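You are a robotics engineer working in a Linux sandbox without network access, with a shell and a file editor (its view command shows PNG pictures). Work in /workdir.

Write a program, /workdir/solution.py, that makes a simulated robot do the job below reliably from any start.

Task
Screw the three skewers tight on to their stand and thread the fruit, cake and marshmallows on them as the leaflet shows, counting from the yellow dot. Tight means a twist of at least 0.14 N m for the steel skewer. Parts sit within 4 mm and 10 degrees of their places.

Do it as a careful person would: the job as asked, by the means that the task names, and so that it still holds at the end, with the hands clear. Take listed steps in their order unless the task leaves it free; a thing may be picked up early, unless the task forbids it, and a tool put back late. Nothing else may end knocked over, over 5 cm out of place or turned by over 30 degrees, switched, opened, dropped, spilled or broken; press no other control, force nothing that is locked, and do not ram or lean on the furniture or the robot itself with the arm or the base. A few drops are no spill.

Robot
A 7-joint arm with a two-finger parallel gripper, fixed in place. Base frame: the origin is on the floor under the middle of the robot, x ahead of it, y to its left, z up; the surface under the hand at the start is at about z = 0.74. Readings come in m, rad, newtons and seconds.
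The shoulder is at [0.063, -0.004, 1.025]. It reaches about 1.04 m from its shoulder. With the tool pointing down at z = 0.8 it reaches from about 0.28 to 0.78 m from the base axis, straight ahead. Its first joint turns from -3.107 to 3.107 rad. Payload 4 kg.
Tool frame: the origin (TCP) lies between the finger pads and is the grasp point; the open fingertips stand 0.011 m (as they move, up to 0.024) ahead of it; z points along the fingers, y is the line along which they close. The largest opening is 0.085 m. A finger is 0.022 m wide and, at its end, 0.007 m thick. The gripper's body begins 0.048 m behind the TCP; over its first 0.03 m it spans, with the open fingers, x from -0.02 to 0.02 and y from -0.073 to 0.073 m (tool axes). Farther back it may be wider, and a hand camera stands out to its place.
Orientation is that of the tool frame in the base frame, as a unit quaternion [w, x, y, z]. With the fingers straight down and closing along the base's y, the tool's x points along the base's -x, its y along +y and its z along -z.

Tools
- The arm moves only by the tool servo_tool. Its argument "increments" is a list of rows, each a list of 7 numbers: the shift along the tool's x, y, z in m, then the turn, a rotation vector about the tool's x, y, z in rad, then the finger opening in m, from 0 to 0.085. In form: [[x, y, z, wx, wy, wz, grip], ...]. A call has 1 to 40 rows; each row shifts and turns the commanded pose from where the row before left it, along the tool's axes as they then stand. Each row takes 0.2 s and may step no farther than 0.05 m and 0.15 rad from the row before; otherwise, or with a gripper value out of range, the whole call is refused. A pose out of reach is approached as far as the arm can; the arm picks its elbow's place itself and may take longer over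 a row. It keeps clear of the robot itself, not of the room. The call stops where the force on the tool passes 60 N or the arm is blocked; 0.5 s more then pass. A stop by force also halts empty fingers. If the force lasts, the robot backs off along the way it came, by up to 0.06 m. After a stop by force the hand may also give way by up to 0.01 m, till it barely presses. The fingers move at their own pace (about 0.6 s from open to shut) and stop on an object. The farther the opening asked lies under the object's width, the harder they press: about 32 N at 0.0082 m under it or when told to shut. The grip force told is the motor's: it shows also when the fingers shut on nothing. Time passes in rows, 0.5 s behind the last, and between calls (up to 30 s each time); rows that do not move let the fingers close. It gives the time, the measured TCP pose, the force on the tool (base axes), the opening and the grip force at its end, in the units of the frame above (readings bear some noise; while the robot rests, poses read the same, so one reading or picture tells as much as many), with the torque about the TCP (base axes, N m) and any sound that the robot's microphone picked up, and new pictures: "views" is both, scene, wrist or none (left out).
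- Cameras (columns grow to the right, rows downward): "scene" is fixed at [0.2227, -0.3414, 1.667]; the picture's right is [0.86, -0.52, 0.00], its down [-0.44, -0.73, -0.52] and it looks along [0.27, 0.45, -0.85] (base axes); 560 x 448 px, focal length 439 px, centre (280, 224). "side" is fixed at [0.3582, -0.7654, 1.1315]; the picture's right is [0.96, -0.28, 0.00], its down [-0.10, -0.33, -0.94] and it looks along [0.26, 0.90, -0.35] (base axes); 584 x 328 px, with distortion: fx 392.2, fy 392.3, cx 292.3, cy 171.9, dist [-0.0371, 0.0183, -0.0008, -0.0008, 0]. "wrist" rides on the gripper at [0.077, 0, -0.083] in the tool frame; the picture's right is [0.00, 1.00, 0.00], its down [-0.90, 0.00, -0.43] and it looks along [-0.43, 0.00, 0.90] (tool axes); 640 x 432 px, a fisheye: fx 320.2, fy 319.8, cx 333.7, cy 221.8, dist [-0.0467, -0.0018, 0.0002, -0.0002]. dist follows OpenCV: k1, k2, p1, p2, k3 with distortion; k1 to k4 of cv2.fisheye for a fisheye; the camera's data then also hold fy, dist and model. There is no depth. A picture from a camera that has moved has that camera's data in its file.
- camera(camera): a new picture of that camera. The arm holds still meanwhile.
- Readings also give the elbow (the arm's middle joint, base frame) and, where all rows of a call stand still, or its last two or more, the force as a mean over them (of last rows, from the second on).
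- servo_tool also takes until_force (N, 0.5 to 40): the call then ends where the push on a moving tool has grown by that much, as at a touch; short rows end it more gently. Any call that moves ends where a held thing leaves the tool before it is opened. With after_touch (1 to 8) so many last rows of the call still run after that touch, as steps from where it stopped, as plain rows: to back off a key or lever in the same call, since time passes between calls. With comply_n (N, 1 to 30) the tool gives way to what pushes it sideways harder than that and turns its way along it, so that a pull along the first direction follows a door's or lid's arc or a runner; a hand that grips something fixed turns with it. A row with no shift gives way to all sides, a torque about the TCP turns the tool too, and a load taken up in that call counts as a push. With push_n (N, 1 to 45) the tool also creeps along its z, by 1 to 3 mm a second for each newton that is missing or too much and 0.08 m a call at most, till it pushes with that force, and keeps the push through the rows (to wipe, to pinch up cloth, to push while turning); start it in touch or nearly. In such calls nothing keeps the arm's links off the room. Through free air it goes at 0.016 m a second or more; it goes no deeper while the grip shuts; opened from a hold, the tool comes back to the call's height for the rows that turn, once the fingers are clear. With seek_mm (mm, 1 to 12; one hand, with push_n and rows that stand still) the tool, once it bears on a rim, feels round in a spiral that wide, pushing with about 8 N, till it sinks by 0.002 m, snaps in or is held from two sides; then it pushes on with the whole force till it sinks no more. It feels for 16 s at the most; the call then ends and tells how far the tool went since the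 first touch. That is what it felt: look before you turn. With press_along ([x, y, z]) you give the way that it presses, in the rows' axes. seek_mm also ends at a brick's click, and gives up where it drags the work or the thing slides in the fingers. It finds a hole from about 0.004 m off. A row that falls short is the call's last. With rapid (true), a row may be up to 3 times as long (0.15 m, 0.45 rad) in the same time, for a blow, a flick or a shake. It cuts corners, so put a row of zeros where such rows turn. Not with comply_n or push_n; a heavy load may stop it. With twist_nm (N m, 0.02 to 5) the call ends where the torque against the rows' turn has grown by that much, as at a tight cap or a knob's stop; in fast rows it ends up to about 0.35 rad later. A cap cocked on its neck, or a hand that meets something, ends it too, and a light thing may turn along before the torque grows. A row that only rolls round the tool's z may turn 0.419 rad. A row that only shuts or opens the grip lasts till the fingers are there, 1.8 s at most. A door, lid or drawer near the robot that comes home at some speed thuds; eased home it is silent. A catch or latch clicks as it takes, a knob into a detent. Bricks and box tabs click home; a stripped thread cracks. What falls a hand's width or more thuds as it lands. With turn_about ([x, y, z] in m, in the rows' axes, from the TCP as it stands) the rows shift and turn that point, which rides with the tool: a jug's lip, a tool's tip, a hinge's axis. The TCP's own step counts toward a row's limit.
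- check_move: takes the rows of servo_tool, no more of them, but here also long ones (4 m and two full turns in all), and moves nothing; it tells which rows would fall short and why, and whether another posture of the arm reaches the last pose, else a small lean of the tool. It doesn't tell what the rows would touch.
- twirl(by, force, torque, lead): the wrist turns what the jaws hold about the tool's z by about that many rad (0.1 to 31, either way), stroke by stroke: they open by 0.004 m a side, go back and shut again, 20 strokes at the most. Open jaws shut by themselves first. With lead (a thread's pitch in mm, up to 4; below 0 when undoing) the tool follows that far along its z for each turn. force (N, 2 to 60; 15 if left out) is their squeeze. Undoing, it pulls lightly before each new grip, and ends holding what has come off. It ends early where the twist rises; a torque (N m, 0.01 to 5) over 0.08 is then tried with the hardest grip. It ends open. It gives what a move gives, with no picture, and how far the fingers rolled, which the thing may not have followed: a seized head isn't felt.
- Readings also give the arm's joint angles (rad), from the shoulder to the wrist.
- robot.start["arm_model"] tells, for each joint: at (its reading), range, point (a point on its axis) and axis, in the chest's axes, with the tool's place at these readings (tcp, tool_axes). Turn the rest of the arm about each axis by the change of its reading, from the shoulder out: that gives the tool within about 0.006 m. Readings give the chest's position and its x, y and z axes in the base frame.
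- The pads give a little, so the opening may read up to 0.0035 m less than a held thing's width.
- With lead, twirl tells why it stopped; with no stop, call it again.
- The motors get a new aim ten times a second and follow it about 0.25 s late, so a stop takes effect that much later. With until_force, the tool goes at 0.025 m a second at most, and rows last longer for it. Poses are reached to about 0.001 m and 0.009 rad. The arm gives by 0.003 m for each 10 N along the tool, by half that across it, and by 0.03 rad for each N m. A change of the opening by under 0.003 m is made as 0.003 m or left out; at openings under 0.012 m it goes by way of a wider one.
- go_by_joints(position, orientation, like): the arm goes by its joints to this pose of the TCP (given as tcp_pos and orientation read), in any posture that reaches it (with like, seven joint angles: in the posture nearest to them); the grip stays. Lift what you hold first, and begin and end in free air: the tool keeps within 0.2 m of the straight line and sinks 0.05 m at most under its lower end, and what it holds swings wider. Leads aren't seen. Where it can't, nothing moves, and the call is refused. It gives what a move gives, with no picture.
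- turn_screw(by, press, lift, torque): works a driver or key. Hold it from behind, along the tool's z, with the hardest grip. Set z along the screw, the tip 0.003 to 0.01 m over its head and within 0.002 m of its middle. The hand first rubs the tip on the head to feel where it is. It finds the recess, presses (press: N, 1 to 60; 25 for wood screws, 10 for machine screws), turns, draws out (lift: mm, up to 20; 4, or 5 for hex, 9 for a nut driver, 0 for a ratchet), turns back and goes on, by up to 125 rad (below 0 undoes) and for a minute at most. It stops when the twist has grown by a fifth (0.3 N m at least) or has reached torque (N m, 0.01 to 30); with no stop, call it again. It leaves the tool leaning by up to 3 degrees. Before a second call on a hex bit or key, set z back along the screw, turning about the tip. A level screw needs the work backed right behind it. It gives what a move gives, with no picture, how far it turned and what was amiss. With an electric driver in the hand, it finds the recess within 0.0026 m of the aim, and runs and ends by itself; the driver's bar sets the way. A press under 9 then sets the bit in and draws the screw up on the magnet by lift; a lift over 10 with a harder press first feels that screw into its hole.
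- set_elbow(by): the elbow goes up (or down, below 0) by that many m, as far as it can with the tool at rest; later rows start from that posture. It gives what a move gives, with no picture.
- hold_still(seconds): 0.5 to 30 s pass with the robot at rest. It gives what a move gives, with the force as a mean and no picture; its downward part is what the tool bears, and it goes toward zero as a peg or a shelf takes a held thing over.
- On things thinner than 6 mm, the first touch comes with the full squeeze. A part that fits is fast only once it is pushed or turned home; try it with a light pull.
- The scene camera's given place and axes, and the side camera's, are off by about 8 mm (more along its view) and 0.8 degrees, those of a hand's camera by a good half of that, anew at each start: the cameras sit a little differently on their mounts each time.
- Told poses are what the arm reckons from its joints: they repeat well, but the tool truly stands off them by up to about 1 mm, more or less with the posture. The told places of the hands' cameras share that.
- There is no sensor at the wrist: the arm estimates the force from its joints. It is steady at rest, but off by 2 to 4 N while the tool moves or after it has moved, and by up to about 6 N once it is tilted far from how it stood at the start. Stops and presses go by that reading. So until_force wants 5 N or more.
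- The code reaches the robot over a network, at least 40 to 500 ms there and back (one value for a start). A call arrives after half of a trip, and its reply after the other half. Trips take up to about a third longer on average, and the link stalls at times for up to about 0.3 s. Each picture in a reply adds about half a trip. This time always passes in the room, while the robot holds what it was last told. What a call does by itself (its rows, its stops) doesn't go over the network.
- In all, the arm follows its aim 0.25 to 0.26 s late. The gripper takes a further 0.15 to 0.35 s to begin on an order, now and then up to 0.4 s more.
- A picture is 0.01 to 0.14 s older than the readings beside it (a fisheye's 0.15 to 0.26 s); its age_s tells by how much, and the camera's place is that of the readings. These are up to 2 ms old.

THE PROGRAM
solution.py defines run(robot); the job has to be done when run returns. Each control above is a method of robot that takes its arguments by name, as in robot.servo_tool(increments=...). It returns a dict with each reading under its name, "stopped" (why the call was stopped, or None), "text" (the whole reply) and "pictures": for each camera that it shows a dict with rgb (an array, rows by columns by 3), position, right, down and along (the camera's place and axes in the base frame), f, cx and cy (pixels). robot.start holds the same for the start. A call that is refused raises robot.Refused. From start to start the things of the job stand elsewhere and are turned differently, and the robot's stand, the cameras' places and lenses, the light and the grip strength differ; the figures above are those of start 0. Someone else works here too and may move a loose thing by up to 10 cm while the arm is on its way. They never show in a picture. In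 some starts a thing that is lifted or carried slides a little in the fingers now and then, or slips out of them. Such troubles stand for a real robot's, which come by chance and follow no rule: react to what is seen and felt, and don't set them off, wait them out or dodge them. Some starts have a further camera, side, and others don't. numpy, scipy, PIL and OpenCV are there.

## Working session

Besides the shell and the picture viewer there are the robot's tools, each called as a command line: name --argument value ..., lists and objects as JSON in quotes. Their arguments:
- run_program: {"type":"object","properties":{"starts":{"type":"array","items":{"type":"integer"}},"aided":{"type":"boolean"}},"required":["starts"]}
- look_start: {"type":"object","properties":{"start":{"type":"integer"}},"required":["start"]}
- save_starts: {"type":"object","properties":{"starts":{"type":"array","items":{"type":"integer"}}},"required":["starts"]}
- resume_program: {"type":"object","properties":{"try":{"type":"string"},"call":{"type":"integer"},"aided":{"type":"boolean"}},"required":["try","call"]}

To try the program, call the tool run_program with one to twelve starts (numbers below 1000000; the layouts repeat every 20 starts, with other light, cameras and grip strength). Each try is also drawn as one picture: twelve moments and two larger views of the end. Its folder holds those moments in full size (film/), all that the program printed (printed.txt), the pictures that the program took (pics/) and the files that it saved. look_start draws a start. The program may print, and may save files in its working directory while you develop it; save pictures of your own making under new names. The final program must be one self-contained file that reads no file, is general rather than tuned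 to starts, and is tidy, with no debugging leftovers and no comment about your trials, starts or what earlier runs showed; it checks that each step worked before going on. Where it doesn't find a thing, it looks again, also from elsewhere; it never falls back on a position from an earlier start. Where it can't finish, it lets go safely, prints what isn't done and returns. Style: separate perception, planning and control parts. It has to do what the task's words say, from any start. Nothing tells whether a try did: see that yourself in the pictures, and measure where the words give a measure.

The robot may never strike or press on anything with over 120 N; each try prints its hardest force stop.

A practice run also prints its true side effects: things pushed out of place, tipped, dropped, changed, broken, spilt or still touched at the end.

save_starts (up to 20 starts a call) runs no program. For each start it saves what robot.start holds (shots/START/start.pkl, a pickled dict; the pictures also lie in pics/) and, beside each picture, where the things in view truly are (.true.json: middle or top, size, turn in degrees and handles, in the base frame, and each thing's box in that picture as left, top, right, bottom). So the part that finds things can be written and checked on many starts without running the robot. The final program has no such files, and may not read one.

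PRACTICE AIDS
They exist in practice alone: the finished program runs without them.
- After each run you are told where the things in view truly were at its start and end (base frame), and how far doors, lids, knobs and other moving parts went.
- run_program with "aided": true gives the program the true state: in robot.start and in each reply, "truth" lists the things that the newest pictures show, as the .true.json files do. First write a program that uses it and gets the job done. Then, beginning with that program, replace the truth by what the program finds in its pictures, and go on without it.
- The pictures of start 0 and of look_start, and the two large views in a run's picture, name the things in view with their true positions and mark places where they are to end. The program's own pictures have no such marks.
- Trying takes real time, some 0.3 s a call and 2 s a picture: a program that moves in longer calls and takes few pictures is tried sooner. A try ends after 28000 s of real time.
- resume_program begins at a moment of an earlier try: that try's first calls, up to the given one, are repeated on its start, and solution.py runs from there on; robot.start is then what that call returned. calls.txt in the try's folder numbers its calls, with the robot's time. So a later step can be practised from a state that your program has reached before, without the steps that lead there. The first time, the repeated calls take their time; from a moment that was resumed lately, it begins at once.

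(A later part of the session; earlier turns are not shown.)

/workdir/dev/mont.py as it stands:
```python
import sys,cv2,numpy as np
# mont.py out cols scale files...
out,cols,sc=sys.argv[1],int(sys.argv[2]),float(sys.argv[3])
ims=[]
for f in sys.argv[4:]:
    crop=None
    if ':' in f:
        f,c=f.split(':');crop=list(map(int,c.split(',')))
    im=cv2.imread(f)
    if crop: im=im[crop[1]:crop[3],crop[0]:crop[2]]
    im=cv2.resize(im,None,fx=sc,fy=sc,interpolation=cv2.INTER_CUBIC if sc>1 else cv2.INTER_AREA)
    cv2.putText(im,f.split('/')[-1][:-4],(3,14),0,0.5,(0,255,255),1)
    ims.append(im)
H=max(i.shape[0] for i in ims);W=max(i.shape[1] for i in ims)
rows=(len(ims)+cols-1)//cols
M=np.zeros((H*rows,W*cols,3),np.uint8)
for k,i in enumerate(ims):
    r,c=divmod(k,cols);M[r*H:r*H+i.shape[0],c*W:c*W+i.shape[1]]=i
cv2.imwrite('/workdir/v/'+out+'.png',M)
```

```bash
cd /workdir/runs/010_start0; ls pics/*.png | tr '\n' ' '; echo; cat calls.txt | tr '\n' ';' | cut -c1-2500; W=($(ls pics/*wrist.png)); S=($(ls pics/*side.png)); python3 /workdir/dev/mont.py a 3 1 ${W[1]} ${W[2]} ${W[3]} ${W[4]} ${W[5]} ${S[-1]}
```

```text
pics/000_scene.png pics/000_side.png pics/000_wrist.png pics/009_wrist.png pics/015_wrist.png pics/016_side.png pics/019_wrist.png pics/021_side.png pics/027_wrist.png pics/034_wrist.png pics/041_wrist.png pics/049_wrist.png pics/056_wrist.png pics/064_wrist.png pics/071_wrist.png pics/078_wrist.png pics/085_wrist.png pics/093_wrist.png pics/094_side.png pics/095_scene.png 
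1 5.4 s go_by_joints;2 7.4 s servo_tool;3 9.3 s servo_tool;4 10.8 s servo_tool;5 12.3 s hold_still;6 14.8 s servo_tool;7 15.2 s camera;8 18.6 s go_by_joints;9 21.7 s go_by_joints;10 27.8 s go_by_joints;11 28.3 s camera;12 28.8 s camera;13 31.0 s servo_tool;14 32.4 s hold_still;15 32.8 s camera;16 33.4 s camera;17 35.1 s servo_tool;18 36.6 s hold_still;19 37.8 s servo_tool;20 40.0 s servo_tool;21 40.5 s camera;22 41.8 s servo_tool;23 43.0 s servo_tool;24 44.4 s hold_still;25 45.5 s servo_tool;26 48.4 s servo_tool;27 48.9 s camera;28 50.3 s servo_tool;29 51.3 s servo_tool;30 52.8 s hold_still;31 53.9 s servo_tool;32 56.0 s servo_tool;33 56.4 s camera;34 57.6 s servo_tool;35 58.9 s servo_tool;36 60.3 s hold_still;37 61.4 s servo_tool;38 64.0 s servo_tool;39 64.4 s camera;40 65.8 s servo_tool;41 67.0 s servo_tool;42 68.5 s hold_still;43 69.5 s servo_tool;44 71.8 s servo_tool;45 72.2 s camera;46 73.4 s servo_tool;47 74.5 s servo_tool;48 75.9 s hold_still;49 77.0 s servo_tool;50 79.3 s servo_tool;51 79.8 s camera;52 81.0 s servo_tool;53 82.2 s servo_tool;54 83.8 s hold_still;55 84.9 s servo_tool;56 87.0 s servo_tool;57 87.4 s camera;58 88.7 s servo_tool;59 89.8 s servo_tool;60 91.2 s hold_still;61 92.2 s servo_tool;62 94.4 s servo_tool;63 94.8 s camera;64 96.1 s servo_tool;65 97.2 s servo_tool;66 98.6 s hold_still;67 99.7 s servo_tool;68 101.8 s servo_tool;69 102.2 s camera;70 103.4 s servo_tool;71 104.6 s servo_tool;72 106.0 s hold_still;73 107.1 s servo_tool;74 109.4 s servo_tool;75 109.9 s camera;76 110.5 s camera;77 111.2 s camera;
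```

View /workdir/v/a.png

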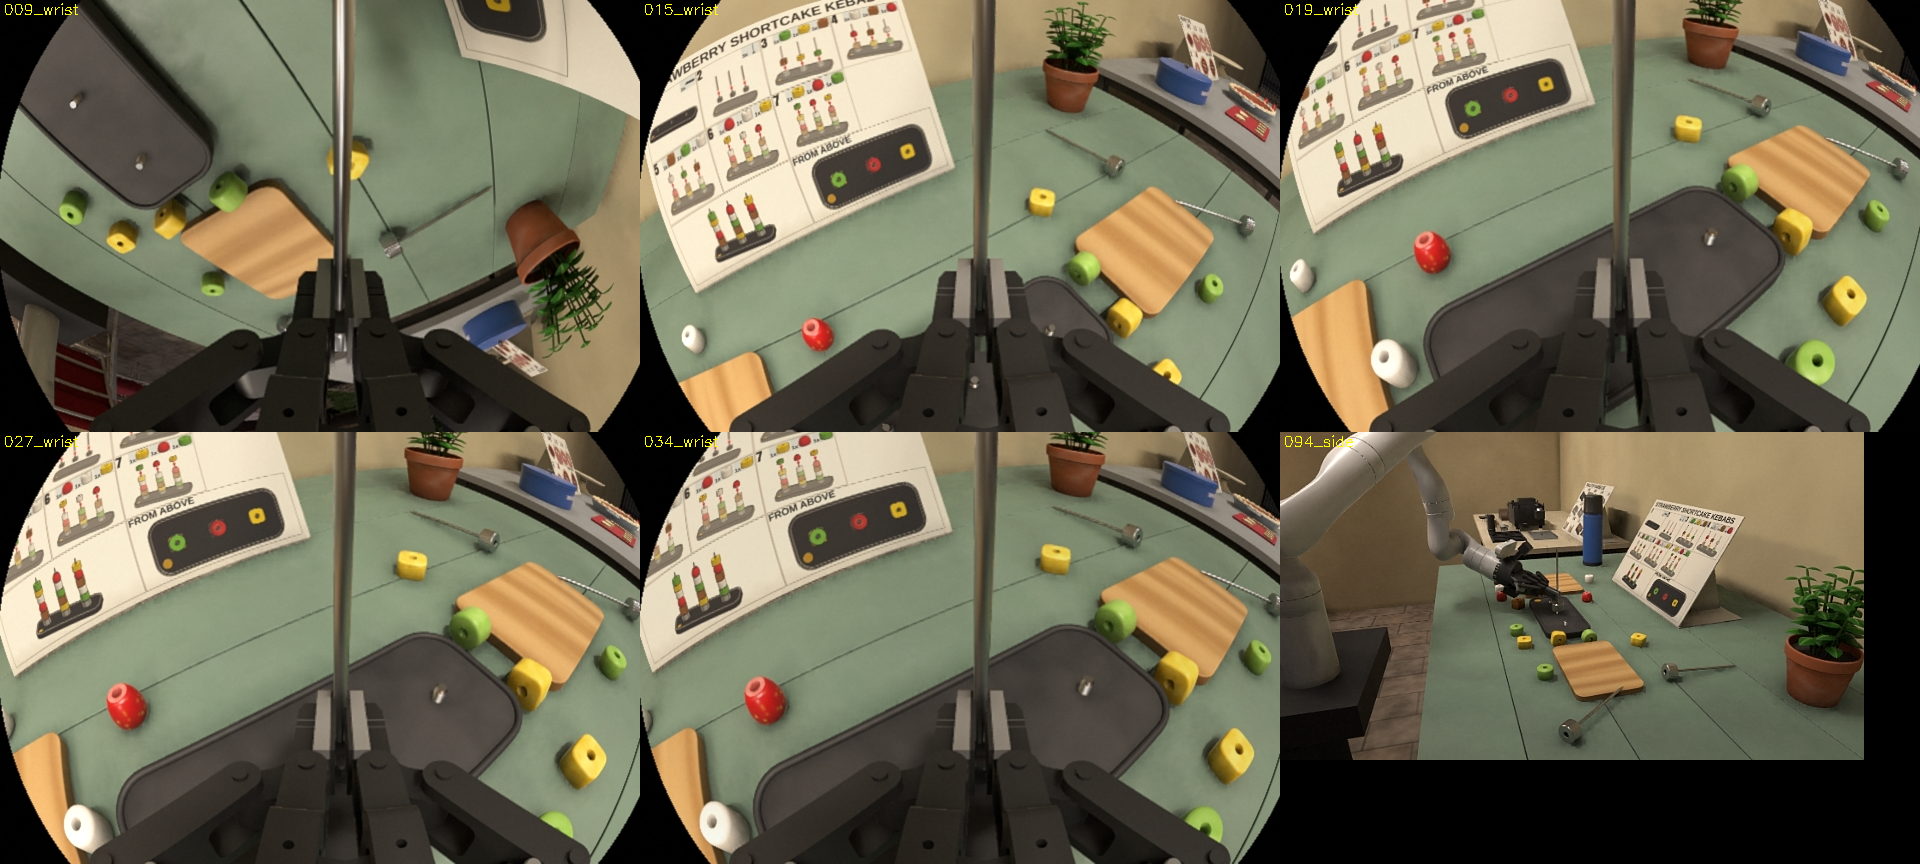

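```bash
cd /workdir; ls; ls src dev runs; cat src/a_geom.py src/c_plan1.py src/d_ctrl.py
```

```text
__pycache__
dev
pics
runs
shots
solution.py
src
start0
v
dev:
cal0.npy
e1.py
e2.py
e3.py
e4.py
e5.py
leaf.py
lib0.py
lib1.py
mk.sh
mkx.sh
mont.py
t1.py
t2.py
t3.py
t4.py
t5.py
x0.py

runs:
002_start0
003_start0
004_start20
005_start40
006_start40
007_start0
008_start0
009_start0
010_start0

src:
a_geom.py
c_plan1.py
d_ctrl.py
"""Screw three skewers on to their stand and thread fruit, cake and marshmallows on them.

Parts: geometry, perception (hand camera), planning (arm, grasps, routes), control, the job.
Lengths are in m, angles in rad, places in the robot's base frame unless said otherwise.
"""
import itertools
from dataclasses import dataclass, field, replace

import cv2
import numpy as np
from scipy import ndimage
from scipy.optimize import least_squares
from scipy.spatial.transform import Rotation

# ======================================================================================
# Geometry
# ======================================================================================

UP = np.array([0.0, 0.0, 1.0])


def unit(v):
    v = np.asarray(v, float)
    return v / (np.linalg.norm(v, axis=-1, keepdims=True) + 1e-12)


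def wrap(angle, period=2 * np.pi):
    return (angle + period / 2) % period - period / 2


def turn(vector):
    """Rotation matrix (or a stack of them) of a rotation vector."""
    return Rotation.from_rotvec(vector).as_matrix()


def turn_between(a, b):
    """Rotation vector, in the axes of a, that turns frame a into frame b."""
    return Rotation.from_matrix(a.T @ b).as_rotvec()


def about(axis, angle):
    """Rotation matrices about the x, y or z axis (0, 1, 2) for any array of angles."""
    angle = np.asarray(angle, float)
    return turn(angle.reshape(-1, 1) * np.eye(3)[axis]).reshape(angle.shape + (3, 3))


def heading(azimuth):
    return np.array([np.cos(azimuth), np.sin(azimuth), 0.0])


def frame_along(axis, hint=(1.0, 0.0, 0.0)):
    """A frame whose z is the axis and whose x lies as near the hint as it can."""
    z = unit(axis)
    if abs(z @ unit(hint)) > 0.99:
        hint = np.eye(3)[np.argmin(np.abs(z))]
    y = unit(np.cross(z, hint))
    return np.column_stack([np.cross(y, z), y, z])


@dataclass
class Pose:
    p: np.ndarray
    R: np.ndarray = field(default_factory=lambda: np.eye(3))

    def __matmul__(self, other):
        return Pose(self.p + self.R @ other.p, self.R @ other.R)

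    def inverse(self):
        return Pose(-self.R.T @ self.p, self.R.T)

    def apply(self, points):
        return np.asarray(points) @ self.R.T + self.p

    def local(self, points):
        return (np.asarray(points) - self.p) @ self.R

    def shifted(self, by):
        return Pose(self.p + by, self.R)

    def nudged(self, step):
        """Shifted by step[:3] and turned by step[3:], both in the base's axes."""
        return Pose(self.p + step[:3], turn(step[3:6]) @ self.R)

    @property
    def axis(self):
        return self.R[:, 2]


def tool_axes(azimuth, lean):
    """Fingers down, the camera's side toward the azimuth; then the fingers lean that way."""
    return about(2, azimuth) @ about(1, -lean) @ np.diag([1.0, -1.0, -1.0])


@dataclass
class Solid:
    """A prism along its z with rounded corners and edges; all things are made of these."""
    pose: Pose
    half: tuple
    corner: float = 0.0
    edge: float = 0.0

    def distance(self, points):
        q = np.abs(self.pose.local(points)) - self.half
        side = _corner_distance(q[..., 0], q[..., 1], self.corner)
        return _corner_distance(side, q[..., 2], self.edge)


def _corner_distance(a, b, radius):
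    a, b = a + radius, b + radius
    outside = np.hypot(np.maximum(a, 0), np.maximum(b, 0))
    return outside + np.minimum(np.maximum(a, b), 0) - radius


def cylinder(start, end, radius, edge=0.0):
    start, end = np.asarray(start, float), np.asarray(end, float)
    half = (radius, radius, np.linalg.norm(end - start) / 2)
    return Solid(Pose((start + end) / 2, frame_along(end - start)), half, radius, edge)


# ======================================================================================
# Planning
# ======================================================================================

class Kinematics:
    """The arm as a chain of turning joints, with its inverse in closed form."""

    SWIVELS = np.array([0.0, 0.35, -0.35, 0.7, -0.7])

    def __init__(self, start):
        model, chest = start["arm_model"], np.array(start["chest axes"])
        self.readings = np.array(model["at"])
        self.limits = np.array(model["range"])
        self.points = start["chest position"] + np.array([*model["point"], model["tcp"]]) @ chest
        self.axes = unit(np.array(model["axis"]) @ chest)
        self.tool = (np.array(model["tool_axes"]) @ chest).T
        (upright,), (self.upright_tool,) = self.forward(np.zeros((1, 7)))
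        self.shoulder = np.array([*upright[0, :2], upright[1, 2]])
        self.upper, self.fore, self.hand = np.diff(upright[[1, 3, 5, 7], 2])

    def forward(self, q):
        """Places of the seven joints and the TCP, and the tool's axes, for rows of angles."""
        R = np.eye(3)
        places = [np.tile(self.points[0], (len(q), 1))]
        for j in range(7):
            R = R @ turn((q[:, [j]] - self.readings[j]) * self.axes[j])
            places.append(places[-1] + R @ (self.points[j + 1] - self.points[j]))
        return np.stack(places, 1), R @ self.tool

    def pose(self, q):
        places, R = self.forward(q[None])
        return Pose(places[0, -1], R[0])

    def postures(self, p, R):
        """Elbow-up joint angles (..., 10, 7) for tool poses, and their room to the joints' ends."""
        p, R = p[..., None, :], R[..., None, :, :]
        d = p - self.hand * R[..., 2] - self.shoulder
        cos4 = ((d * d).sum(-1) - self.upper ** 2 - self.fore ** 2) / (2 * self.upper * self.fore)
        q4, q3 = np.broadcast_arrays(np.arccos(np.clip(cos4, -1, 1)), self.SWIVELS)
        out, up = self.fore * np.sin(q4), self.upper + self.fore * np.cos(q4)
        ahead, aside = out * np.cos(q3), -out * np.sin(q3)
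        q2 = np.arccos(np.clip(d[..., 2] / np.hypot(ahead, up), -1, 1)) - np.arctan2(ahead, up)
        q1 = wrap(np.arctan2(d[..., 1], d[..., 0])
                  - np.arctan2(aside, ahead * np.cos(q2) + up * np.sin(q2)))
        forearm = about(2, q1) @ about(1, q2) @ about(2, -q3) @ about(1, q4)
        W = np.swapaxes(forearm, -1, -2) @ R @ self.upright_tool.T
        q5 = -np.arctan2(W[..., 1, 2], W[..., 0, 2])
        q6 = np.arccos(np.clip(W[..., 2, 2], -1, 1))
        q7 = -np.arctan2(W[..., 2, 1], -W[..., 2, 0])
        arm = [q1, q2, q3, q4]
        q = np.concatenate([np.stack(arm + [q5, q6, q7], -1),
                            np.stack(arm + [wrap(q5 + np.pi), -q6, wrap(q7 + np.pi)], -1)], -2)
        return q, np.minimum(q - self.limits[:, 0], self.limits[:, 1] - q).min(-1)

    def strain(self, q):
        """How awkward postures are: near a joint's end, stretched, or with the elbow swung out."""
        room = np.minimum(q - self.limits[:, 0], self.limits[:, 1] - q)
        wanted = np.array([0.3, 0.3, 0.3, 0.25, 0.7, 0.3, 0.7])
        tight = 12 * np.maximum(1 - room / wanted, 0) ** 2
        stretched = 4 * np.maximum(0.7 - q[..., 3], 0)
        cost = (tight.sum(-1) + stretched + 1.5 * np.abs(q[..., 2])
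                + 0.15 * (q[..., 4] ** 2 + q[..., 6] ** 2) + 2 * np.maximum(np.abs(q[..., 0]) - 1.4, 0))
        return np.where((room.min(-1) > 0.04) & (q[..., 3] > 0.22), cost, np.inf)

    def ease(self, p, R, lift=0.0):
        """Least strain of tool poses that also have to rise by lift, and the raised posture."""
        low, high = self.postures(p, R)[0], self.postures(p + lift * UP, R)[0]
        cost = np.maximum(self.strain(low), self.strain(high))
        best = np.argmin(cost, -1)[..., None]
        return (np.take_along_axis(cost, best, -1)[..., 0],
                np.take_along_axis(high, best[..., None], -2)[..., 0, :])


def fingertip(opening):
    """How far the fingertips stand ahead of the TCP."""
    return np.sqrt(0.057 ** 2 - (opening / 2 - 0.006) ** 2) - 0.033


def balls(radius, xs, ys, zs):
    return np.array([(*c, radius) for c in itertools.product(xs, ys, zs)])


def chain(radius, start, end, count):
    return np.column_stack([np.linspace(start, end, count), np.full(count, radius)])


def pad_balls(opening):
    """Balls (x, y, z, radius; tool frame) that fill the two fingers."""
    y, z = opening / 2, fingertip(opening)
    side = np.vstack([
        balls(0.0005, (-0.0105, 0, 0.0105), (y + 0.0005, y + 0.0065), (z - 0.0005,)),
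        balls(0.0035, (-0.0075, 0, 0.0075), (y + 0.0035,), z - np.linspace(0.0035, 0.034, 6)),
        balls(0.004, (-0.007, 0, 0.007), (y + 0.010,), z - np.linspace(0.010, 0.032, 4))])
    return np.vstack([side, side * (1, -1, 1, 1)])


def body_balls(opening):
    """Balls that fill the rest of the hand: linkage, body, cable box, cameras and wrist."""
    y, z = opening / 2, fingertip(opening)
    crank = (0.060 + 0.07 * opening, -0.066 - 0.25 * opening)
    side = np.vstack(
        [chain(0.007, (x, y + 0.007, z - 0.044), (x, 0.015, -0.068), 4) for x in (-0.0125, 0, 0.0125)]
        + [chain(0.008, (x, y + 0.024, z - 0.048), (x, *crank), 5) for x in (-0.007, 0.007)]
        + [balls(0.013, (0,), (0.04,), (-0.078,))])
    ring = [(0.028 * np.cos(a), 0.028 * np.sin(a), -0.099, 0.011) for a in np.arange(10) * np.pi / 5]
    return np.vstack([
        side, side * (1, -1, 1, 1), ring,
        balls(0.008, (-0.012, 0, 0.012), (-0.012, 0, 0.012), (-0.056,)),
        balls(0.020, (0,), (-0.015, 0.015), (-0.075,)),
        balls(0.010, (-0.045,), (-0.010, 0.010), (-0.086, -0.099, -0.112)),
        balls(0.011, (0,), (-0.009, 0.009), (0,))[[0, 1] * 4]
        + np.repeat([(0.074, 0, -0.098, 0), (0.088, 0, -0.091, 0),
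                     (0.079, 0, -0.108, 0), (0.093, 0, -0.101, 0)], 2, 0),
        chain(0.008, (0.040, 0, -0.122), (0.068, 0, -0.108), 4),
        balls(0.015, (0.050, 0.072), (-0.035, -0.012, 0.012, 0.035), (-0.150,)),
        chain(0.041, (0, 0, -0.130), (0, 0, -0.190), 4),
        chain(0.050, (0, 0, -0.220), (0, 0, -0.280), 3),
        [(0, 0, -0.310, 0.065)]])


def hand_balls(opening):
    return np.vstack([pad_balls(opening), body_balls(opening)])


def gap(centres, radii, solids, enough=0.1):
    """Least distance from each set of balls (..., n, 3) to the solids, capped at enough."""
    flat = centres.reshape(-1, 3)
    radii = np.broadcast_to(radii, centres.shape[:-1]).ravel()
    least = np.full(len(flat), enough)
    for solid in solids:
        reach = np.abs(solid.pose.R) @ solid.half + enough
        near = np.flatnonzero(flat[:, 2] - radii < solid.pose.p[2] + reach[2])
        near = near[(np.abs(flat[near, :2] - solid.pose.p[:2]) < reach[:2] + radii[near, None]).all(1)]
        least[near] = np.minimum(least[near], solid.distance(flat[near]) - radii[near])
    return least.reshape(centres.shape[:-1]).min(-1)


def tool_gap(p, R, shape, solids, enough=0.1):
    """The gap of balls given in the tool frame, at one tool pose or a stack of them."""
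    centres = p[..., None, :] + shape[:, :3] @ np.swapaxes(R, -1, -2)
    return gap(centres, shape[:, 3], solids, enough)


class Router:
    """Finds ways in joint space that keep arm, hand and load clear of the solids."""

    MARGIN = 0.03

    def __init__(self, kinematics):
        self.kinematics = kinematics
        self.random = np.random.default_rng(0)

    def gaps(self, q, shape, solids):
        places, R = self.kinematics.forward(q)
        links = np.concatenate([np.linspace(places[:, a], places[:, b], 6, axis=1)
                                for a, b in ((1, 3), (3, 5))], 1)
        hand = tool_gap(places[:, -1], R, shape, solids, 2 * self.MARGIN)
        column = np.linalg.norm(places[:, -1, :2] - self.kinematics.shoulder[:2], axis=1) - 0.22
        return np.minimum(np.minimum(hand, column), gap(links, 0.06, solids, 2 * self.MARGIN))

    def sweep(self, a, b):
        """Postures from a to b, so close that the hand moves about a centimetre between them."""
        coarse, _ = self.kinematics.forward(np.linspace(a, b, 6))
        travel = np.linalg.norm(np.diff(coarse[:, -1], axis=0), axis=1).sum()
        return np.linspace(a, b, 3 + int((travel + 0.1 * np.abs(b - a)[4:].max()) / 0.012))

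    def detours(self, start, goal):
        """Lists of postures to pass on the way, the plainest first."""
        yield []
        raise_arm = np.array([0, -1.0, 0, 0, 0, 0, 0])
        for by in (0.12, 0.25, 0.4, 0.6, 0.8):
            yield [(start + goal) / 2 + by * raise_arm]
            yield [start + by * raise_arm, goal + by * raise_arm]
            for share in (0.25, 0.75):
                yield [start + share * (goal - start) + by * raise_arm]
        for _ in range(120):
            yield [end + self.random.uniform(0.1, 0.7) * raise_arm + self.random.normal(0, 0.25, 7)
                   for end in (start, goal)]

    def route(self, start, goal, shape, solids):
        """Postures to go through, in legs that the arm takes straight; None if there is no way."""
        first, last = self.gaps(np.array([start, goal]), shape, solids)
        origin, target = self.kinematics.pose(start).p, self.kinematics.pose(goal).p
        low, high = self.kinematics.limits.T
        for passes in self.detours(start, goal):
            stops = [start, *(np.clip(q, low + 0.1, high - 0.1) for q in passes), goal]
            sweeps = [self.sweep(a, b) for a, b in zip(stops, stops[1:])]
            q = np.vstack(sweeps)
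            tcp = self.kinematics.forward(q)[0][:, -1]
            needed = np.minimum(first - 0.003 + 0.15 * np.linalg.norm(tcp - origin, axis=1),
                                last - 0.003 + 0.15 * np.linalg.norm(tcp - target, axis=1))
            if np.all(self.gaps(q, shape, solids) >= np.minimum(needed, self.MARGIN)):
                return [q for sweep in sweeps for q in self.legs(sweep)]
        return None

    def legs(self, sweep):
        """Splits a sweep until the TCP neither strays nor sinks much within a leg."""
        tcp = self.kinematics.forward(sweep)[0][:, -1]
        strays = np.linalg.norm(tcp - np.linspace(tcp[0], tcp[-1], len(tcp)), axis=1).max()
        sinks = min(tcp[0, 2], tcp[-1, 2]) - tcp[:, 2].min()
        if strays < 0.12 and sinks < 0.025:
            return [sweep[-1]]
        middle = len(sweep) // 2
        return self.legs(sweep[:middle + 1]) + self.legs(sweep[middle:])


# ======================================================================================
# Control
# ======================================================================================

class Setback(Exception):
    """A step did not work out; the job looks again and decides what to do next."""


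class Arm:
    """Moves the hand and keeps its newest readings."""

    FELL_SHORT = "out of reach"

    def __init__(self, robot):
        self.robot = robot
        self.kinematics = Kinematics(robot.start)
        self.router = Router(self.kinematics)
        self.opening = min(robot.start["grip_width"], 0.085)
        self.note(robot.start)

    def note(self, reply):
        w, x, y, z = reply["orientation"]
        self.pose = Pose(np.array(reply["tcp_pos"]), Rotation.from_quat([x, y, z, w]).as_matrix())
        self.joints = np.array(reply["joint angles"])
        self.width, self.squeeze = reply["grip_width"], reply["gripper_force"]
        self.reply = reply
        return reply

    def servo(self, rows, **options):
        rows = [[float(v) for v in row] for row in rows]
        return self.note(self.robot.servo_tool(increments=rows, views="none", **options))

    def rows_to(self, goal, step):
        shift, spin = goal.p - self.pose.p, turn_between(self.pose.R, goal.R)
        count = int(max(np.linalg.norm(shift) / step, np.linalg.norm(spin) / 0.1)) + 1
        return [[*(self.pose.R @ turn(spin * k / count)).T @ shift / count, *spin / count, self.opening]
                for k in range(count)]

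    def slide(self, goal, step=0.02, **options):
        """Goes straight to a pose; gives why it stopped early, if it did."""
        rows = self.rows_to(goal, step)
        while rows:
            reply = self.servo(rows[:40], **options)
            rows = rows[40:]
            if reply["stopped"]:
                return reply["stopped"]
            if self.FELL_SHORT in reply["text"]:
                return self.FELL_SHORT
        return None

    def wait(self, seconds):
        return self.note(self.robot.hold_still(seconds=seconds))

    def set_opening(self, opening):
        self.opening = float(np.clip(opening, 0.0, 0.085))
        return self.servo([[0, 0, 0, 0, 0, 0, self.opening]])

    def travel(self, goal, posture, solids, load=np.zeros((0, 4))):
        """Goes by the joints to a pose, round the solids; gives why it stopped early, if it did."""
        shape = np.vstack([hand_balls(self.width), load])
        stops = self.router.route(self.joints, posture, shape, solids)
        if stops is None:
            raise Setback("no clear way for the arm")
        for number, q in enumerate(stops, 1):
            pose = goal if number == len(stops) else self.kinematics.pose(q)
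            x, y, z, w = Rotation.from_matrix(pose.R).as_quat().tolist()
            try:
                reply = self.note(self.robot.go_by_joints(
                    position=pose.p.tolist(), orientation=[w, x, y, z], like=q.tolist()))
            except self.robot.Refused as refusal:
                raise Setback(f"the arm refused a move ({refusal})") from None
            if reply["stopped"]:
                return reply["stopped"]
        return None
```

```bash
cd /workdir; cat dev/mkx.sh dev/x0.py dev/e5.py dev/lib0.py dev/mont.py dev/t4.py
```

```text
#!/bin/bash
cd /workdir; cat src/[a-d]_*.py dev/x0.py dev/$1 > solution.py; python3 -m py_compile solution.py
import pickle
def brief(r): return ' | '.join(l for l in r['text'].split('\n') if not l.startswith(('chest','joint','elbow','orient')))
LOG=[]
def pic(A,cam='wrist',name=None):
    r=A.robot.camera(camera=cam); P=r['pictures'][cam]
    LOG.append(dict(name=name,cam=cam,pic=P,p=A.pose.p,R=A.pose.R,truth=r.get('truth'),w=A.width)); return r
def save(): pickle.dump(LOG,open('log.pkl','wb'))
TABLE=[Solid(Pose(np.array([0.75,0,0.69])),(0.5,1.2,0.05+0.03)),Solid(Pose(np.array([1.05,0,0.85])),(0.2,1.2,0.15))]
def go(A,p,R,solids=None,load=np.zeros((0,4))):
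    p=np.array(p,float); c,q=A.kinematics.ease(p,R); s=A.travel(Pose(p,R),q,TABLE if solids is None else solids,load)
    print('go',p.round(3),'strain',c.round(2),q.round(2),A.reply['t'],(A.pose.p-p).round(4),s)
def mv(A,p=None,R=None,**k):
    s=A.slide(Pose(A.pose.p if p is None else np.array(p,float),A.pose.R if R is None else R),**k)
    if s: print('  slide:',s)
    return A.reply
def run(robot):
    A=Arm(robot)
    d=unit([0.443,0.892,-0.087]); B=np.array([0.762,0.072,0.749])-0.081*d
    phi=np.radians(70); n=unit(UP-d*d[2]); n=turn(d*np.radians(-12))@n
    z=-(np.cos(phi)*d+np.sin(phi)*n); x=np.sin(phi)*d-np.cos(phi)*n; R=np.column_stack([x,np.cross(z,x),z])
    p=B+0.039*d-0.02*z
    go(A,p+[0,0,0.08],R); A.set_opening(0.018)
    r=mv(A,p,R);print(brief(r))
    A.set_opening(0);r=A.wait(0.5);print(brief(r))
    r=mv(A,p+[-0.03,0,0.15],R);print(brief(r));pic(A)
    R=tool_axes(-0.6,phi); stud=np.array([0.585,0.148,0.766]); off=0.039*UP-0.02*R[:,2]
    a=np.array([np.sin(phi),0,-np.cos(phi)]);load=chain(0.015,[0,0,0.02]-0.03*a,[0,0,0.02]+0.12*a,8)
    go(A,stud+off+[0.0,0,0.10],R,load=load); pic(A);pic(A,'side')
    mv(A,stud+off+[-0.025,0.02,0.015],R); A.wait(0.5); pic(A);pic(A,'side')
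    for k,(dx,dy) in enumerate([(0.0,0.0),(0.002,0),(-0.002,0),(0,0.002),(0,-0.002),(0.004,0),(-0.004,0),(0,0.004),(0,-0.004),(0,0)]):
        mv(A,stud+off+[dx,dy,0.008],R);A.wait(0.5);mv(A,stud+off+[dx,dy,0.008],R)
        r=mv(A,stud+off+[dx,dy,-0.012],R,step=0.002,until_force=5); print(dx,dy,np.round(A.pose.p-off-stud,4),r['force'])
        pic(A)
        if k<9: mv(A,A.pose.p+[0,0,0.012],R)
    pic(A,'side');pic(A,'scene')
    save()
import numpy as np, cv2, pickle, json
from scipy.spatial.transform import Rotation as Rot
UP=np.array([0,0,1.])
def unit(v):
    v=np.asarray(v,float); return v/np.linalg.norm(v)
def q2R(q): return Rot.from_quat([q[1],q[2],q[3],q[0]]).as_matrix()
def R2q(R):
    x,y,z,w=Rot.from_matrix(R).as_quat(); return [float(w),float(x),float(y),float(z)]
def rotv(v): return Rot.from_rotvec(v).as_matrix()
def toolR(az,tilt):
    """camera side toward azimuth az; tilt>0: fingers point toward az (camera on top)"""
    h=np.array([np.cos(az),np.sin(az),0])
    z=h*np.sin(tilt)-UP*np.cos(tilt); x=h*np.cos(tilt)+UP*np.sin(tilt)
    return np.column_stack([x,np.cross(z,x),z])
class Arm:
    def __init__(s,robot):
        s.r=robot; s.last=robot.start; s.p=np.array(s.last['tcp_pos']); s.R=q2R(s.last['orientation']); s.g=min(0.085,s.last['grip_width']); s.n=0; s.log=[]
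    def upd(s,r):
        s.last=r; s.p=np.array(r['tcp_pos']); s.R=q2R(r['orientation']); return r
    def rows(s,p,R,g,step=0.045,ang=0.14):
        d=np.array(p)-s.p; w=Rot.from_matrix(s.R.T@R).as_rotvec()
        n=int(max(1,np.ceil(np.linalg.norm(d)/step),np.ceil(np.linalg.norm(w)/ang)))
        out=[];Rc=s.R.copy()
        for i in range(n):
            out.append([*map(float,Rc.T@d/n),*map(float,w/n),float(g)]); Rc=Rc@rotv(w/n)
        return out
    def move(s,p=None,R=None,g=None,step=0.045,ang=0.14,views='none',still=0,**k):
        if p is None:p=s.p
        if R is None:R=s.R
        if g is not None:s.g=g
        rows=s.rows(p,R,s.g,step,ang)+[[0,0,0,0,0,0,float(s.g)]]*still
        while rows:
            r=s.upd(s.r.servo_tool(increments=rows[:40],views=views if len(rows)<=40 else 'none',**k)); rows=rows[40:]
            if r['stopped']: print('stopped',r['stopped']);break
        return r
    def joints(s,p,R,like=None):
        k={} if like is None else {'like':list(map(float,like))}
        return s.upd(s.r.go_by_joints(position=list(map(float,p)),orientation=R2q(R),**k))
    def pic(s,cam='wrist',name=None):
        r=s.r.camera(camera=cam); P=r['pictures'][cam]
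        s.log.append(dict(name=name,cam=cam,pic=P,p=s.p.copy(),R=s.R.copy(),truth=r.get('truth'),w=s.last['grip_width']))
        return P
    def save(s): pickle.dump(s.log,open('log.pkl','wb'))
class Cam:
    def __init__(s,P):
        s.rgb=P['rgb']; s.pos=np.array(P['position'],float)
        M=np.column_stack([P['right'],P['down'],P['along']]); u,_,vt=np.linalg.svd(M); s.R=u@vt
        s.f=np.array([P['f'],P.get('fy',P['f'])]); s.c=np.array([P['cx'],P['cy']]); s.model=P.get('model'); s.k=np.array(P.get('dist',[0]*5),float)
    def proj(s,X):
        X=np.asarray(X,float); q=(X-s.pos)@s.R
        if s.model=='fisheye':
            r=np.hypot(q[...,0],q[...,1])+1e-12; t=np.arctan2(r,q[...,2]); t2=t*t
            d=t*(1+t2*(s.k[0]+t2*(s.k[1]+t2*(s.k[2]+t2*s.k[3])))); xy=q[...,:2]*(d/r)[...,None]
        else:
            xy=q[...,:2]/q[...,2:]; r2=(xy**2).sum(-1,keepdims=True); xy=xy*(1+s.k[0]*r2+s.k[1]*r2*r2)
        return xy*s.f+s.c
    def ray(s,uv):
        xy=(np.asarray(uv,float)-s.c)/s.f; d=np.linalg.norm(xy,axis=-1)+1e-12
        if s.model=='fisheye':
            t=d.copy()
            for i in range(8): t2=t*t; t=d/(1+t2*(s.k[0]+t2*(s.k[1]+t2*(s.k[2]+t2*s.k[3]))))
            v=np.concatenate([xy*(np.sin(t)/d)[...,None],np.cos(t)[...,None]],-1)
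        else:
            r=d.copy()
            for i in range(8): r=d/(1+s.k[0]*r*r+s.k[1]*r**4)
            v=np.concatenate([xy*(r/d)[...,None],np.ones_like(d)[...,None]],-1); v/=np.linalg.norm(v,axis=-1,keepdims=True)
        return v@s.R.T
    def onz(s,uv,z):
        v=s.ray(uv); return s.pos+v*((z-s.pos[2])/v[...,2])[...,None]
def loadpic(f):
    P=json.load(open(f[:-4]+'.json')); P['rgb']=cv2.imread(f)[:,:,::-1].copy(); return P
import sys,cv2,numpy as np
# mont.py out cols scale files...
out,cols,sc=sys.argv[1],int(sys.argv[2]),float(sys.argv[3])
ims=[]
for f in sys.argv[4:]:
    crop=None
    if ':' in f:
        f,c=f.split(':');crop=list(map(int,c.split(',')))
    im=cv2.imread(f)
    if crop: im=im[crop[1]:crop[3],crop[0]:crop[2]]
    im=cv2.resize(im,None,fx=sc,fy=sc,interpolation=cv2.INTER_CUBIC if sc>1 else cv2.INTER_AREA)
    cv2.putText(im,f.split('/')[-1][:-4],(3,14),0,0.5,(0,255,255),1)
    ims.append(im)
H=max(i.shape[0] for i in ims);W=max(i.shape[1] for i in ims)
rows=(len(ims)+cols-1)//cols
M=np.zeros((H*rows,W*cols,3),np.uint8)
for k,i in enumerate(ims):
    r,c=divmod(k,cols);M[r*H:r*H+i.shape[0],c*W:c*W+i.shape[1]]=i
cv2.imwrite('/workdir/v/'+out+'.png',M)
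exec(open('lib0.py').read())
import glob,copy
from scipy.optimize import least_squares
F=sorted(glob.glob('../runs/007_start0/pics/*wrist.png'))[1:]
C=[Cam(loadpic(f)) for f in F]
print(json.load(open(F[0][:-4]+'.json')))
def dot(c,u=None):
    im=c.rgb.astype(float); u=c.proj([0.553,0.255,0.752]) if u is None else u; x0,y0=int(u[0])-30,int(u[1])-30
    p=im[y0:y0+60,x0:x0+60]; s=p[...,0]+p[...,1]-2*p[...,2]
    n,l=cv2.connectedComponents((s>0.5*s[15:45,15:45].max()).astype(np.uint8)); k=np.bincount(l[15:45,15:45].ravel())[1:].argmax()+1
    m=cv2.dilate((l==k).astype(np.uint8),np.ones((5,5)))>0; w=np.clip((s/np.median(s[l==k])-0.2)/0.6,0,1)*m
    yy,xx=np.mgrid[:60,:60]; return np.array([(w*xx).sum()/w.sum()+x0,(w*yy).sum()/w.sum()+y0]),w.sum()
D=[dot(c,dot(c)[0]) for c in C];print([d[0].round(1) for d in D]);print([c.onz(d[0],0.752).round(4) for c,d in zip(C,D)])
def corr(c,x):
    d=copy.copy(c); d.pos=c.pos+c.R@x[:3]; d.R=c.R@rotv(x[3:6]); return d
use=[0,1,2,3,4,5]
def res(x): return np.concatenate([corr(C[i],x).proj(x[6:9])-D[i][0] for i in use]+[x[:3]/0.005*0.3,x[3:6]/0.008*0.3])
o=least_squares(res,np.r_[np.zeros(6),0.55,0.255,0.752],x_scale=0.01);print(o.x.round(4),o.fun.round(2)); print(np.sqrt(np.diag(np.linalg.inv(o.jac.T@o.jac))).round(4)*0.3)
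xd=o.x
sift=cv2.SIFT_create(contrastThreshold=0.015)
KP=[]
for c in C:
    m=np.full(c.rgb.shape[:2],255,np.uint8); m[270:,:245]=0; m[270:,435:]=0; m[410:]=0
    m[np.hypot(*(np.mgrid[:432,:640]-np.array([216,320])[:,None,None]))>305]=0
    k,d=sift.detectAndCompute(cv2.cvtColor(c.rgb,cv2.COLOR_RGB2GRAY),m); KP.append((np.array([a.pt for a in k]),d))
M=[]
for i in range(len(C)):
    for j in range(i):
        mm=cv2.BFMatcher().knnMatch(KP[i][1],KP[j][1],2); g=[a for a,b in mm if a.distance<0.7*b.distance]
        if g:M.append((i,j,KP[i][0][[a.queryIdx for a in g]],KP[j][0][[a.trainIdx for a in g]]))
def res2(x):
    c=[corr(a,x) for a in C];out=[]
    for i,j,a,b in M:
        n=np.cross(c[i].ray(a),unit(c[i].pos-c[j].pos));n/=np.linalg.norm(n,axis=1,keepdims=True); out.append((n*c[j].ray(b)).sum(1)*320)
    return np.concatenate(out)
o=least_squares(res2,np.zeros(6),x_scale=0.01,loss='cauchy',f_scale=2);o=least_squares(res2,o.x,x_scale=0.01,loss='cauchy',f_scale=.7);print(o.x.round(4),len(o.fun),(abs(o.fun)<1).sum(),np.median(abs(o.fun)))
np.save('cal0.npy',xd[:6])
out=[]
for c in C:
    c=corr(c,xd); y,x=np.meshgrid(np.arange(0.33,0.0,-0.0006),np.arange(0.66,0.47,-0.0006))
    uv=c.proj(np.stack([x,y,0*x+xd[8]],-1)).astype(np.float32); im=cv2.remap(c.rgb[:,:,::-1],uv[...,0],uv[...,1],cv2.INTER_CUBIC)
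    for v in np.arange(0.52,0.66,0.02):
        for w in np.arange(0.04,0.31,0.02): im[int(round((0.66-v)/0.0006)),int(round((0.33-w)/0.0006))]=(255,255,0)
    out.append(im)
cv2.imwrite('../v/a.png',np.vstack([np.hstack(out[k:k+3]) for k in (0,3,6)]))
```

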